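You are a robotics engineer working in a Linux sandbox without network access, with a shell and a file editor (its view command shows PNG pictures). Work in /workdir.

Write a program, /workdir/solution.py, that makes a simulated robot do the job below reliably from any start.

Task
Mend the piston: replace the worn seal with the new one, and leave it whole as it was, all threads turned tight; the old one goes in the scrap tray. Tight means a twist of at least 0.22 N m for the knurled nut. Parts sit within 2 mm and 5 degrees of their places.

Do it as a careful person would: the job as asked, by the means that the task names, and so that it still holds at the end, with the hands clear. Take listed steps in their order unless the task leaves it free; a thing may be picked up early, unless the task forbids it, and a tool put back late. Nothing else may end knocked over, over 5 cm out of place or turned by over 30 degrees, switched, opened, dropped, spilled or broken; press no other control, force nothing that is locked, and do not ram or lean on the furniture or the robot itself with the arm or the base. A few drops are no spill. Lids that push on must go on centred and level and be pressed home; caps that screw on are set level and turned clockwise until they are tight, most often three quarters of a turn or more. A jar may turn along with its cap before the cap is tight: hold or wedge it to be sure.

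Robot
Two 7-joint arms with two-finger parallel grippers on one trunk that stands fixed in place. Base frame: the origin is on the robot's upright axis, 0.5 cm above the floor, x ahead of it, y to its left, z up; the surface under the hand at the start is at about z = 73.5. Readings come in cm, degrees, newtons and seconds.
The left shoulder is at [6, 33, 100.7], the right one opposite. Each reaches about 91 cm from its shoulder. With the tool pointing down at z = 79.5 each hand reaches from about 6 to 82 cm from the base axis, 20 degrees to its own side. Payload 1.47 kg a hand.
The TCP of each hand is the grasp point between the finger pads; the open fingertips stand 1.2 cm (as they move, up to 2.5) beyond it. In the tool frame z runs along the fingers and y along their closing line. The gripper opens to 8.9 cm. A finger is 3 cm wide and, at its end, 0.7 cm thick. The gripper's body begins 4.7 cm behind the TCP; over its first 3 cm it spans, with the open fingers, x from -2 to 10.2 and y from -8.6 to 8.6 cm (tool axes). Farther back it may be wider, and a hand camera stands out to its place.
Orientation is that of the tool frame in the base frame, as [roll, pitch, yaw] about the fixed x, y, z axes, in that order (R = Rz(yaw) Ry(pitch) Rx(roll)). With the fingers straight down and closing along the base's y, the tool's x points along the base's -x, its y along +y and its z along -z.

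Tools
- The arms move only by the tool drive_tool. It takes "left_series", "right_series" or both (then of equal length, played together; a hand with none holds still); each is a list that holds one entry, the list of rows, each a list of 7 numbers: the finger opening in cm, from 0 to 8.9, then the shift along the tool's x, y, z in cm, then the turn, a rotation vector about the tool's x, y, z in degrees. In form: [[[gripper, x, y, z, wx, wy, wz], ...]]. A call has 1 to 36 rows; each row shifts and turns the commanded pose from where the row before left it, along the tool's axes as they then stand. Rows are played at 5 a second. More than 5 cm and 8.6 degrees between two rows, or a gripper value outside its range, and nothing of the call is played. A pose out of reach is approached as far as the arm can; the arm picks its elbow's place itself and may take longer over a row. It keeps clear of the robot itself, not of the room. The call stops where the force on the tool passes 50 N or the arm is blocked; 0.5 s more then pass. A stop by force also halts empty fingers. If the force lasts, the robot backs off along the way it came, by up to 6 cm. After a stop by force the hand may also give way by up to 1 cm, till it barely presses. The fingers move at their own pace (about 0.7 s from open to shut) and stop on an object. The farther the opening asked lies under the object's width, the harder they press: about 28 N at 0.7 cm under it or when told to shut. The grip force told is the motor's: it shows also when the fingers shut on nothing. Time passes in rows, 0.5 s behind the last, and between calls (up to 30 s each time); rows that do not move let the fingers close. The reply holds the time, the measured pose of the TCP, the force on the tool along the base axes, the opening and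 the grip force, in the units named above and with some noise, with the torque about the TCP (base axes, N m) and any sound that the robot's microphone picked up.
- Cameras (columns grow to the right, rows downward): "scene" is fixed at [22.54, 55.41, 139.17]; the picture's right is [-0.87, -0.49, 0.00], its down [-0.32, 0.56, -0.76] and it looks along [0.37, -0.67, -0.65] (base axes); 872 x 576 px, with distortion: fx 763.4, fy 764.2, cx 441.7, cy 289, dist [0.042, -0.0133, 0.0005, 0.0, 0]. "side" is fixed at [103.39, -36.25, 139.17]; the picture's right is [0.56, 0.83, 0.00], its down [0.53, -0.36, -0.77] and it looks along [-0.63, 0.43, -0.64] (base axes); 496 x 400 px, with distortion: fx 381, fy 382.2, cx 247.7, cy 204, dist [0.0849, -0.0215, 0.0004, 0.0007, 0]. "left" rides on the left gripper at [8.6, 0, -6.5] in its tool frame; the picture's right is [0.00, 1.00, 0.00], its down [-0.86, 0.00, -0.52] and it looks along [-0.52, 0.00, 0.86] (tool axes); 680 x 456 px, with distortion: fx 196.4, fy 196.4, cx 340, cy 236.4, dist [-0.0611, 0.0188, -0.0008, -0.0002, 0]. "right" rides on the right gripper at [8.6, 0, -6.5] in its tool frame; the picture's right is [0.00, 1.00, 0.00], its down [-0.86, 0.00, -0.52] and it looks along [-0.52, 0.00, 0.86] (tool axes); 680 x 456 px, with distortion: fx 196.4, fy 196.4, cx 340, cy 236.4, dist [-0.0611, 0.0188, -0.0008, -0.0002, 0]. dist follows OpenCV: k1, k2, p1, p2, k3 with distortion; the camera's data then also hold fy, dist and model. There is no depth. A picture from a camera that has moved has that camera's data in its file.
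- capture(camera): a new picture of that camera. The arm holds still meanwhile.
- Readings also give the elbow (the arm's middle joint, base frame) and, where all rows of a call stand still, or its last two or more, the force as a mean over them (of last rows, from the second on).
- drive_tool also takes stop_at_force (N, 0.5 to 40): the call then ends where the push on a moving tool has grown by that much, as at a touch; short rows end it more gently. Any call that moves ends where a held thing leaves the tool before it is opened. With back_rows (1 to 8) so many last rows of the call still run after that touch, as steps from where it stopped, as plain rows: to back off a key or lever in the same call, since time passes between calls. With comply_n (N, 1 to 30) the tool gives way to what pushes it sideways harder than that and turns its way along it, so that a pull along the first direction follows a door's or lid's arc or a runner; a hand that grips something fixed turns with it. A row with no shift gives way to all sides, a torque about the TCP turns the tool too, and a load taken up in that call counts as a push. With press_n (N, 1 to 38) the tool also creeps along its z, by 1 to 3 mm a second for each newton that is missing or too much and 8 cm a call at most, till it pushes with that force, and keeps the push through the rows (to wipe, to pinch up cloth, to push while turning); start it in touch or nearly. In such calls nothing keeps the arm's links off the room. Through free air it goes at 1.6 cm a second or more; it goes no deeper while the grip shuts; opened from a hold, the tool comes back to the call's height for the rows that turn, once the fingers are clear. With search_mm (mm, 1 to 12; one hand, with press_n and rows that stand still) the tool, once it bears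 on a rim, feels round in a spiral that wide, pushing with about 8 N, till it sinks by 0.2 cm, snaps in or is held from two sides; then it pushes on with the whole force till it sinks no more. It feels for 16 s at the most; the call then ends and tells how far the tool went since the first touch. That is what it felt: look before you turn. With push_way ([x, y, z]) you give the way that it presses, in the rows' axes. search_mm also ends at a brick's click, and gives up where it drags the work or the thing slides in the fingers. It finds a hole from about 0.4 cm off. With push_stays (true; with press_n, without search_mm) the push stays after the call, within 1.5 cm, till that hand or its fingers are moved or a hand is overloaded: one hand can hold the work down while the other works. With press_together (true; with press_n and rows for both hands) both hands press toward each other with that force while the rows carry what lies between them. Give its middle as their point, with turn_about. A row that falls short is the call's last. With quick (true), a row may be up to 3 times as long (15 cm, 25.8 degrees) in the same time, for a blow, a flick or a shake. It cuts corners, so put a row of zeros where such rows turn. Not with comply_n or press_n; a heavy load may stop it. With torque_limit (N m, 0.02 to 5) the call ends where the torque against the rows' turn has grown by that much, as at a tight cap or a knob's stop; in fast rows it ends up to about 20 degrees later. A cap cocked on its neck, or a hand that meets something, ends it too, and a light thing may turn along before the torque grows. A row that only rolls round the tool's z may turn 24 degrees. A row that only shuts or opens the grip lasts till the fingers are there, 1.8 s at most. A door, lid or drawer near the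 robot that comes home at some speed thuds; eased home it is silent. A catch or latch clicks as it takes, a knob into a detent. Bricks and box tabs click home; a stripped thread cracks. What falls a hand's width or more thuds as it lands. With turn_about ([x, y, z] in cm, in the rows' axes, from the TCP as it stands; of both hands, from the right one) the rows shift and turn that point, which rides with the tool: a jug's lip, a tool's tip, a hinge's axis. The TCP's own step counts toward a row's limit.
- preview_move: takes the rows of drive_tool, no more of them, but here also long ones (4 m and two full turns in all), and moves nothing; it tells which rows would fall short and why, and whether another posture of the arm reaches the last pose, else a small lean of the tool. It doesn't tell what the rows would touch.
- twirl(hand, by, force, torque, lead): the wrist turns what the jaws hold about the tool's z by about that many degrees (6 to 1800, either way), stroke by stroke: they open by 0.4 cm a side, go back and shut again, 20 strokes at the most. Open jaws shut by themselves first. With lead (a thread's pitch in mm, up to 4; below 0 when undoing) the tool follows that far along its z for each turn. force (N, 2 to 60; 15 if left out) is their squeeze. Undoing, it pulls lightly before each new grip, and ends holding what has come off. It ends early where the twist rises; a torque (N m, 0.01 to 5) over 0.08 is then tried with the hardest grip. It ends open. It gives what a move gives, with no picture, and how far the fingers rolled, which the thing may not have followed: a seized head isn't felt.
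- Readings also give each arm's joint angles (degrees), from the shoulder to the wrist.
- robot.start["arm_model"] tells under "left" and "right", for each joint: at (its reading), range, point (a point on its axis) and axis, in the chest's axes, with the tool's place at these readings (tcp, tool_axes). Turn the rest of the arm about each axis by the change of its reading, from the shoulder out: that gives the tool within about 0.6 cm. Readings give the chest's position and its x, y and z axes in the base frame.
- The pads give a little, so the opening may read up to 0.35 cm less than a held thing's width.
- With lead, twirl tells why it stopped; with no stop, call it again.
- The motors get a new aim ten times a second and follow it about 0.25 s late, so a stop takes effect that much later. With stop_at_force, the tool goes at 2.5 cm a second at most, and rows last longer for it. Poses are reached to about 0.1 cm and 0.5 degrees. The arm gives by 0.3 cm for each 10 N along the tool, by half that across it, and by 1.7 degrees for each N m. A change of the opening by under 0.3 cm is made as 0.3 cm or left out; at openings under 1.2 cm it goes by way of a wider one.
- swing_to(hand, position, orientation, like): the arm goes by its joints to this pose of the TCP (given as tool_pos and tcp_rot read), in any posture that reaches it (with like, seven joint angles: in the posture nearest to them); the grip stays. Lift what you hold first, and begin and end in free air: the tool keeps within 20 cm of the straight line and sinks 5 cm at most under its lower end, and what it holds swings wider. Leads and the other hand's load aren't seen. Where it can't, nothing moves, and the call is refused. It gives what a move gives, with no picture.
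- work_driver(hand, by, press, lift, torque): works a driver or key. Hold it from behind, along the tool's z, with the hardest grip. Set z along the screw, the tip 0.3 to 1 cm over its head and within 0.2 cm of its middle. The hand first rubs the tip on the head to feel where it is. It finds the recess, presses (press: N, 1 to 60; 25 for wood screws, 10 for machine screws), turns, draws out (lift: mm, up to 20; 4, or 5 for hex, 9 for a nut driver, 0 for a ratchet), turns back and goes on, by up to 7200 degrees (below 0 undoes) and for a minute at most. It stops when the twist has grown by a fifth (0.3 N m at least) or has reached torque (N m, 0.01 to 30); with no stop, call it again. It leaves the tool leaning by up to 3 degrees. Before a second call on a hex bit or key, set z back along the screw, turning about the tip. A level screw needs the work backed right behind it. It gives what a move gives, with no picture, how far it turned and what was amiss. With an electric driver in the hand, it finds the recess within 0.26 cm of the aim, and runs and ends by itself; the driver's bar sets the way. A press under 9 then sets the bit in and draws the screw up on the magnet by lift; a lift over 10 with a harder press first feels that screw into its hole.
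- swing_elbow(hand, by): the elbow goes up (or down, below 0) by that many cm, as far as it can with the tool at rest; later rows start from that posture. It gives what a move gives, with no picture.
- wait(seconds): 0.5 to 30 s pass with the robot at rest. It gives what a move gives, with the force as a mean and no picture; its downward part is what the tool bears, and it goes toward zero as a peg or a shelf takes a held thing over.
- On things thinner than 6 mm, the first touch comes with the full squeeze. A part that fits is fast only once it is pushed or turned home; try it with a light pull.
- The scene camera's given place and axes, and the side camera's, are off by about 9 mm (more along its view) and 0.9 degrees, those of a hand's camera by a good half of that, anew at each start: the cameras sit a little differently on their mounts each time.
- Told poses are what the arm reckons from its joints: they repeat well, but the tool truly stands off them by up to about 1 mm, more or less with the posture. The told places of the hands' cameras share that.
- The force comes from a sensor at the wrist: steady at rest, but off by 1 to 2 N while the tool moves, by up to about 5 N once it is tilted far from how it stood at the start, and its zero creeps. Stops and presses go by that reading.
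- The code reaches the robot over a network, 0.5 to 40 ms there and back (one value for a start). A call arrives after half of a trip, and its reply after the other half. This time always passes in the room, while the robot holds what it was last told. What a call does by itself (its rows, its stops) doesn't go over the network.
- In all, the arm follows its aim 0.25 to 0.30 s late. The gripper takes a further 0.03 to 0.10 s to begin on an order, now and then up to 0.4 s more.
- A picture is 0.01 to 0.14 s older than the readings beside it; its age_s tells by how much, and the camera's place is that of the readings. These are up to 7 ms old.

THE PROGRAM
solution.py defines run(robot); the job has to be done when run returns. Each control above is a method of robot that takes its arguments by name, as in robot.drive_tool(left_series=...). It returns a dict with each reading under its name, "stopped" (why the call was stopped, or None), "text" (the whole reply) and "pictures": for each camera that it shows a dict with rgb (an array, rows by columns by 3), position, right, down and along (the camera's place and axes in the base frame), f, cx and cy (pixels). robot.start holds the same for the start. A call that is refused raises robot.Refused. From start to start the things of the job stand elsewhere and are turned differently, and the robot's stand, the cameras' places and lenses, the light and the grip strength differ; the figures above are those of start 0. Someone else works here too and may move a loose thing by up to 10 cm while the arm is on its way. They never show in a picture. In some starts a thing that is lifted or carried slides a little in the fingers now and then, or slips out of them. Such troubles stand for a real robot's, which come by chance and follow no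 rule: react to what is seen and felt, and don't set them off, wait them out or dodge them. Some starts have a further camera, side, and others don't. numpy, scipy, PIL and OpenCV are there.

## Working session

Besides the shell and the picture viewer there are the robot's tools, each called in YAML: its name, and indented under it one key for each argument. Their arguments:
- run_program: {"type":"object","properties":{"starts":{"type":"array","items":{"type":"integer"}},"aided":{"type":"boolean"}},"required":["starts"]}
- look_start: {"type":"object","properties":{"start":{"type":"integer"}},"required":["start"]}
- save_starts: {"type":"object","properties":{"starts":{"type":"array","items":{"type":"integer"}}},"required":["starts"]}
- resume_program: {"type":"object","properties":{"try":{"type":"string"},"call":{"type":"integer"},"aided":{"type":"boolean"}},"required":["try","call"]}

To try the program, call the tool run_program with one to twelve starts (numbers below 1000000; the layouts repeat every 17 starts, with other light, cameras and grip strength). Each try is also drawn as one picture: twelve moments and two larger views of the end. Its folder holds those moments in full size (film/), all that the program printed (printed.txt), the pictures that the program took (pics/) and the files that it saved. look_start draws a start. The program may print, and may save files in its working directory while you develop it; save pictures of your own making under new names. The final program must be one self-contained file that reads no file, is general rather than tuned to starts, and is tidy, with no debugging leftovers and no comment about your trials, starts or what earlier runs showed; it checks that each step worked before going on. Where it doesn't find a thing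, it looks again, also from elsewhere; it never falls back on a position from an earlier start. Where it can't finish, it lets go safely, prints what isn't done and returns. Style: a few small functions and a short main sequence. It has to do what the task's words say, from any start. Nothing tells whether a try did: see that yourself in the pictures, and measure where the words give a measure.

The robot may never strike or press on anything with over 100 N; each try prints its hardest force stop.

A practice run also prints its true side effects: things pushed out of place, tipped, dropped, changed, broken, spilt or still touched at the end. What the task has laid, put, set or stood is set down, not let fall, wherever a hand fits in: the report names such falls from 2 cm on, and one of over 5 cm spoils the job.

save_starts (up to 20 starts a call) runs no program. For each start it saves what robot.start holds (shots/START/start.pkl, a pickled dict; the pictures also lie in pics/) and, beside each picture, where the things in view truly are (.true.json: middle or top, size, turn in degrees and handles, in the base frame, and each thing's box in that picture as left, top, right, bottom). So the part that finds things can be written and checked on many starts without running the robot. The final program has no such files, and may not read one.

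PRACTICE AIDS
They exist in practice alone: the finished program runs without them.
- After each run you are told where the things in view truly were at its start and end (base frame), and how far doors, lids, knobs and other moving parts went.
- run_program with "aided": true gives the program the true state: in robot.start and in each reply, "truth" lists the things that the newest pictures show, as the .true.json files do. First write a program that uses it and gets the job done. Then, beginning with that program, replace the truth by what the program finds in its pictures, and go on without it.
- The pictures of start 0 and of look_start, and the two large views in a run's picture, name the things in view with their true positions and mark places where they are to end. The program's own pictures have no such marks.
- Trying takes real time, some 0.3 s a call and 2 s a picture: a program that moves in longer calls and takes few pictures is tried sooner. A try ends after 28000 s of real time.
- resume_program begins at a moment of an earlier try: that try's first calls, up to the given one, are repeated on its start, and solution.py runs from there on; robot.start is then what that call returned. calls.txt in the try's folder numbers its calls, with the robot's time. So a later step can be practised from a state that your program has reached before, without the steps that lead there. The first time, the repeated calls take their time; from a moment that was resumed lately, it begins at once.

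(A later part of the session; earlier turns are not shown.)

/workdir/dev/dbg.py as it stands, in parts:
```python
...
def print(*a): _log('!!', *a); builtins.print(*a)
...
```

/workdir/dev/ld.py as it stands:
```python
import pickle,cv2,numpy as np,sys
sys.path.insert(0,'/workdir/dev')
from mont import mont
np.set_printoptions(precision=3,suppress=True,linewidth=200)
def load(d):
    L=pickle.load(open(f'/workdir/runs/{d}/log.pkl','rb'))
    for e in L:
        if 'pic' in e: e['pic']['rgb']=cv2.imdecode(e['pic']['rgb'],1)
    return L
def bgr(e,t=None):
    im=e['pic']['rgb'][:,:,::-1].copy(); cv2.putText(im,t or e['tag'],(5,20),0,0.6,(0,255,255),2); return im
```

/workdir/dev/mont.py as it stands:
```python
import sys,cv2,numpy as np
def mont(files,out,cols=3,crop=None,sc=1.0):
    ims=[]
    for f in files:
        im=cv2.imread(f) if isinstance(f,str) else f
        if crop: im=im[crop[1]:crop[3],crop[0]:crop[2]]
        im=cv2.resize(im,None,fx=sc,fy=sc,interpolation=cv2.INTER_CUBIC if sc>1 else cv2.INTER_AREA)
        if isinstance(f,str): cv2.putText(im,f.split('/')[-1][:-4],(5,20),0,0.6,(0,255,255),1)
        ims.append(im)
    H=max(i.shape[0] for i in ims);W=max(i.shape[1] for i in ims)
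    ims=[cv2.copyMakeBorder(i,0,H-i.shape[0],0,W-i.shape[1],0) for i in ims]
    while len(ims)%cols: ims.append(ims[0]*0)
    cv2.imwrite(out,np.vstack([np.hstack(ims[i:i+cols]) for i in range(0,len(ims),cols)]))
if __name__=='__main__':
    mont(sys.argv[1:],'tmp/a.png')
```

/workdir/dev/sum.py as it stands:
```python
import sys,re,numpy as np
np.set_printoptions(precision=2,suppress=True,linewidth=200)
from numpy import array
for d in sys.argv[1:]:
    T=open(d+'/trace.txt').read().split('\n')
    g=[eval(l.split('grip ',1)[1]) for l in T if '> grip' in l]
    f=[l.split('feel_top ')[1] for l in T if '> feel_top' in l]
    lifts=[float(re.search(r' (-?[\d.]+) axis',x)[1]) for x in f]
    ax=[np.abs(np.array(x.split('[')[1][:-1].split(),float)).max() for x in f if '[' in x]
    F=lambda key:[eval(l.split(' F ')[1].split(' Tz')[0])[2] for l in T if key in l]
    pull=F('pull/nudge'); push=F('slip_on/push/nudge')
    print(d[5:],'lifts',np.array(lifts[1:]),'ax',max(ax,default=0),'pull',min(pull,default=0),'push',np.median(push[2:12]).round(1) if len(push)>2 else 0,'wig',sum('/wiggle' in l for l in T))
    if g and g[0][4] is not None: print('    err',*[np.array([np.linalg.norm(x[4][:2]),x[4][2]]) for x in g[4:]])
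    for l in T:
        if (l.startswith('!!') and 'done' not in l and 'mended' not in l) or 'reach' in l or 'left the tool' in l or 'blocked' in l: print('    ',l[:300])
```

```bash
cd /workdir && mkdir -p tmp && cat > dev/t4.py <<'E'
from ld import *
ims=[]
for s,n in ((17,0),(20,0),(23,0),(25,0)):
    L=load(f'015_start{s}')
    es=[e for e in L if 'find' in e['tag']][-2:]
    for e in es:
        ims.append(bgr(e,f"{s} {e['n']} {e['h']} {e['tag'][-28:]}")[0:310,140:540]); 
        cv2.putText(ims[-1],f"{s} {e['n']} {e['h']} {e['tag'][-22:]}",(5,40),0,0.5,(0,0,255),1)
mont(ims,'/workdir/tmp/a.png',cols=4)
E
cd dev && python t4.py; sed -n 183,203p ../runs/015_start17/trace.txt | cut -c1-150;  sed -n 85,95p ../runs/015_start23/trace.txt | cut -c1-150; python - <<'E'
import pickle,glob
s=pickle.load(open(glob.glob('/workdir/shots/*/start.pkl')[0],'rb'))
print(s['arm_model']['left']['range'] if 'range' in s['arm_model']['left'] else s['arm_model']['left'])
E
```

```text
141 356.4 empty_hand/set_jaws l [54.69, 11.93, 89.96] [179.9, 0.0, -168.4] F [0.1, 0.3, 0.0] Tz 0.01 w 6.6 gf 0.0 j7 -146.9 
142 357.8 scrap/take/take_off/feel_top/visit_piston/visit/search/peek/move l [55.71, 4.9, 90.02] [180.0, -0.1, -174.5] F [0.0, 0.2, 0.0] Tz 0.01 w 3.4
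   > match_piston 0.47
   > spot_piston ('', (array([ 55.77,   4.95,  75.44, 187.43]), 1.0))
144 359.4 scrap/take/take_off/feel_top/travel/move l [55.81, 4.93, 90.03] [180.0, -0.1, -174.5] F [0.1, 0.2, -0.1] Tz 0.0 w 3.49 gf 0.1 j7 -147.5 
145 364.4 scrap/take/take_off/feel_top/descend l [55.82, 4.93, 83.98] [180.0, -0.1, -174.5] F [0.5, 0.1, 0.4] Tz 0.01 w 3.49 gf 0.1 j7 -147.8 
   > feel_top worn seal -0.93 axis err [-0.03  0.05]
146 365.5 scrap/take/take_off/move l [55.81, 4.97, 85.04] [180.0, -0.1, -174.5] F [0.1, 0.2, -0.1] Tz 0.0 w 3.49 gf 0.2 j7 -147.6 
147 368.5 scrap/take/find/visit/search/peek/rise/move l [55.77, 4.93, 89.87] [180.0, -0.1, -174.5] F [0.0, 0.5, 0.0] Tz 0.0 w 7.4 gf 0.1 j7 -147.0 
148 369.8 scrap/take/find/visit/search/peek/move l [54.65, 11.93, 90.02] [-179.9, 0.3, -168.3] F [-0.1, 0.0, 0.0] Tz 0.0 w 7.4 gf 0.0 j7 -146.6 
   > match_part ('worn seal', 0.74)
   > match_part ('worn seal', 0.95)
   > match_part ('worn seal', 1.15)
   > spot_part ('worn seal', (array([54.85, 11.81, 75.57]), 0.45))
150 377.8 scrap/take/find/travel/move l [54.96, 11.8, 89.96] [179.8, 0.0, 81.7] F [-0.2, 0.3, 0.2] Tz 0.0 w 7.4 gf 0.0 j7 93.2 
151 382.3 scrap/take/find/descend l [54.72, 11.78, 81.0] [179.8, 0.0, 81.6] F [0.2, 0.2, 0.2] Tz 0.01 w 7.4 gf 0.1 j7 88.4 
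   > match_part ('worn seal', 0.61)
   > match_part ('worn seal', 0.58)
   > match_part ('worn seal', 0.51)
   > spot_part ('worn seal', None)
!! Trouble: the worn seal is not where it was seen.
   > match_part ('knurled nut', 0.57)
   > match_part ('knurled nut', 0.65)
   > match_part ('knurled nut', 0.69)
   > spot_part ('knurled nut', (array([56.53,  1.17, 76.31]), 0.88))
61 198.3 put_aside/take/find/travel/move r [55.44, 1.29, 91.21] [179.9, 0.0, 174.7] F [-0.1, -0.2, 0.2] Tz 0.01 w 5.39 gf 0.2 j7 -128.7 
62 203.0 put_aside/take/find/descend r [55.45, 1.26, 82.03] [179.9, 0.0, 174.7] F [0.0, -0.1, 0.4] Tz 0.0 w 5.36 gf 0.1 j7 -126.0 
   > match_part ('knurled nut', 0.18)
   > match_part ('knurled nut', 0.24)
   > match_part ('knurled nut', 0.26)
   > spot_part ('knurled nut', None)
!! Trouble: the knurled nut is not where it was seen.
[[-175.0, 175.0], [-116.0, 118.0], [-175.0, 175.0], [-3.0, 181.0], [-175.0, 175.0], [-95.0, 178.0], [-175.0, 175.0]]
```

View /workdir/tmp/a.png

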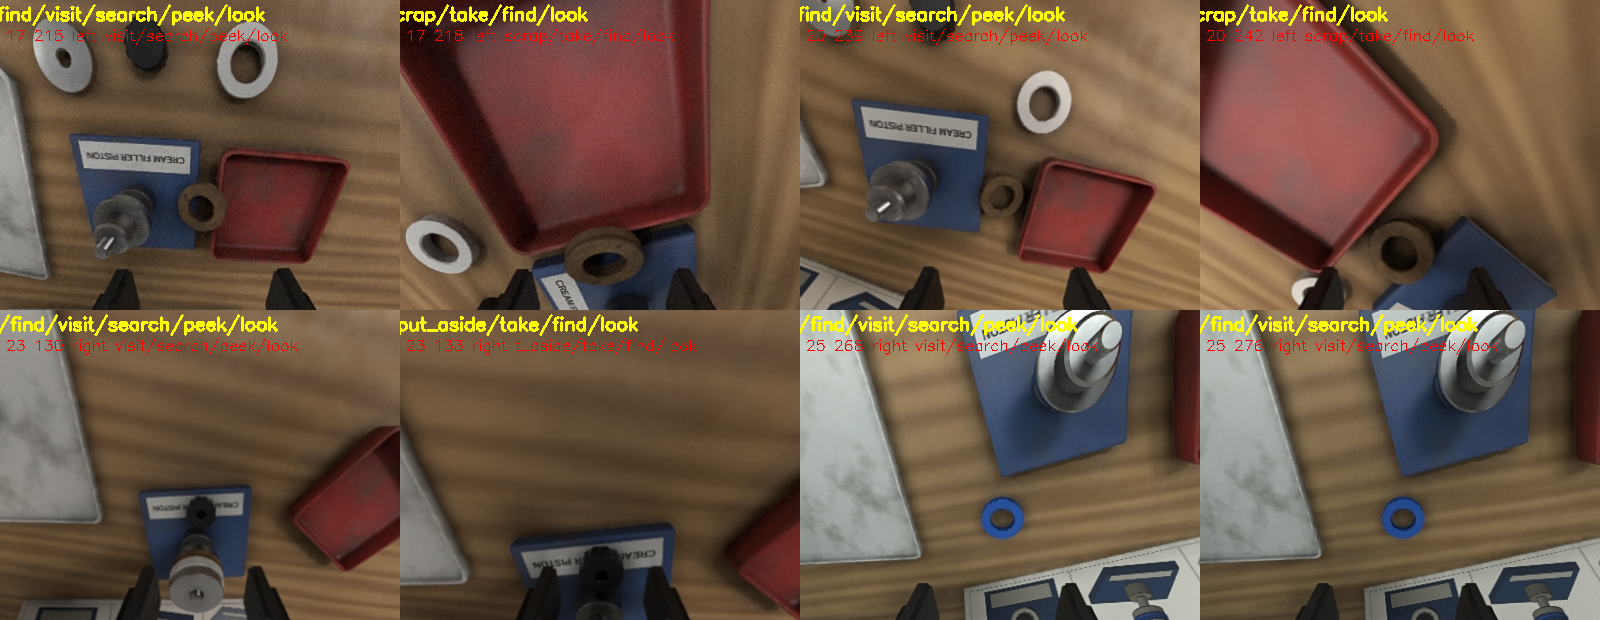

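```bash
cd /workdir && python dev/sum.py runs/010* runs/011* runs/015* 2>/dev/null | grep -o '^[0-9]*_start[0-9]*\|pull -*[0-9.]* push [0-9.]*' | paste - - ; grep -h 'left the tool' runs/0{07,08,09,10,11,16}*/{trace,printed}.txt 2>/dev/null | cut -c1-200; ls runs/009_start4
```

```text
010_start13	pull 0 push 0
011_start12	pull 0 push 0
011_start14	pull 0 push 0
011_start15	pull 0 push 0
011_start16	pull 0 push 0
011_start19	pull 0 push 0
011_start22	pull 0 push 0
011_start28	pull 0 push 0
011_start35	pull 0 push 0
015_start17	pull -12.8 push 0
015_start20	pull -10.1 push 0
015_start23	pull 0 push 0
015_start25	pull -14.3 push 0
pull t 213.2 [62.39, 3.4, 86.71] [180.0, 0.1, -172.8] F [-0.7, 1.6, -0.1] T [-0.07, 0.0, 0.01] w 0.96 gf 27.9 | stopped in row 2 (left hand): the held thing left the tool; the commanded pose is now th
go t 215.1 [62.54, 3.3, 90.24] [-179.8, 0.4, -172.8] F [-0.3, 0.5, 0.6] T [-0.08, -0.03, 0.01] w 0.0 gf 22.8 | stopped in row 8 (left hand): the held thing left the tool; the commanded pose is now the
179 418.8 refit/fetch/take/choose_arm/park/rise/move r [61.01, 6.33, 85.16] [-180.0, -0.6, -179.3] F [0.1, 0.3, 0.2] Tz 0.03 w 3.43 gf 0.0 j7 -145.5 row 6 (right hand): the held thing left the tool; t
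83 267.5 put_aside/set_down/descend l [49.93, 9.97, 77.15] [-179.9, -0.2, -172.5] F [-0.2, 0.0, -0.2] Tz 0.0 w 3.4 gf 0.0 j7 -130.4 row 27 (left hand): the held thing left the tool; the commanded pose
212 514.1 refit/fetch/take/rise/move l [50.03, 9.87, 79.0] [179.8, -0.3, -172.6] F [-0.5, 0.1, 0.1] Tz -0.02 w 3.4 gf 0.0 j7 -144.1 row 8 (left hand): the held thing left the tool; the commanded pose 
165 416.5 refit/fetch/take/rise/move l [40.88, 4.33, 89.38] [-179.9, -0.1, -179.3] F [-0.1, 0.5, 0.7] Tz 0.0 w 3.44 gf 0.1 j7 -139.1 row 28 (left hand): the held thing left the tool; the commanded pos
60 219.4 put_aside/take/rise/move r [55.89, 5.89, 89.42] [180.0, -0.1, 178.1] F [0.1, 0.0, 0.1] Tz 0.0 w 3.08 gf 0.0 j7 -127.8 row 5 (right hand): the held thing left the tool; the commanded pose is n
calls.txt
film
film.png
log.pkl
pics
printed.txt
solution.py
trace.txt
```

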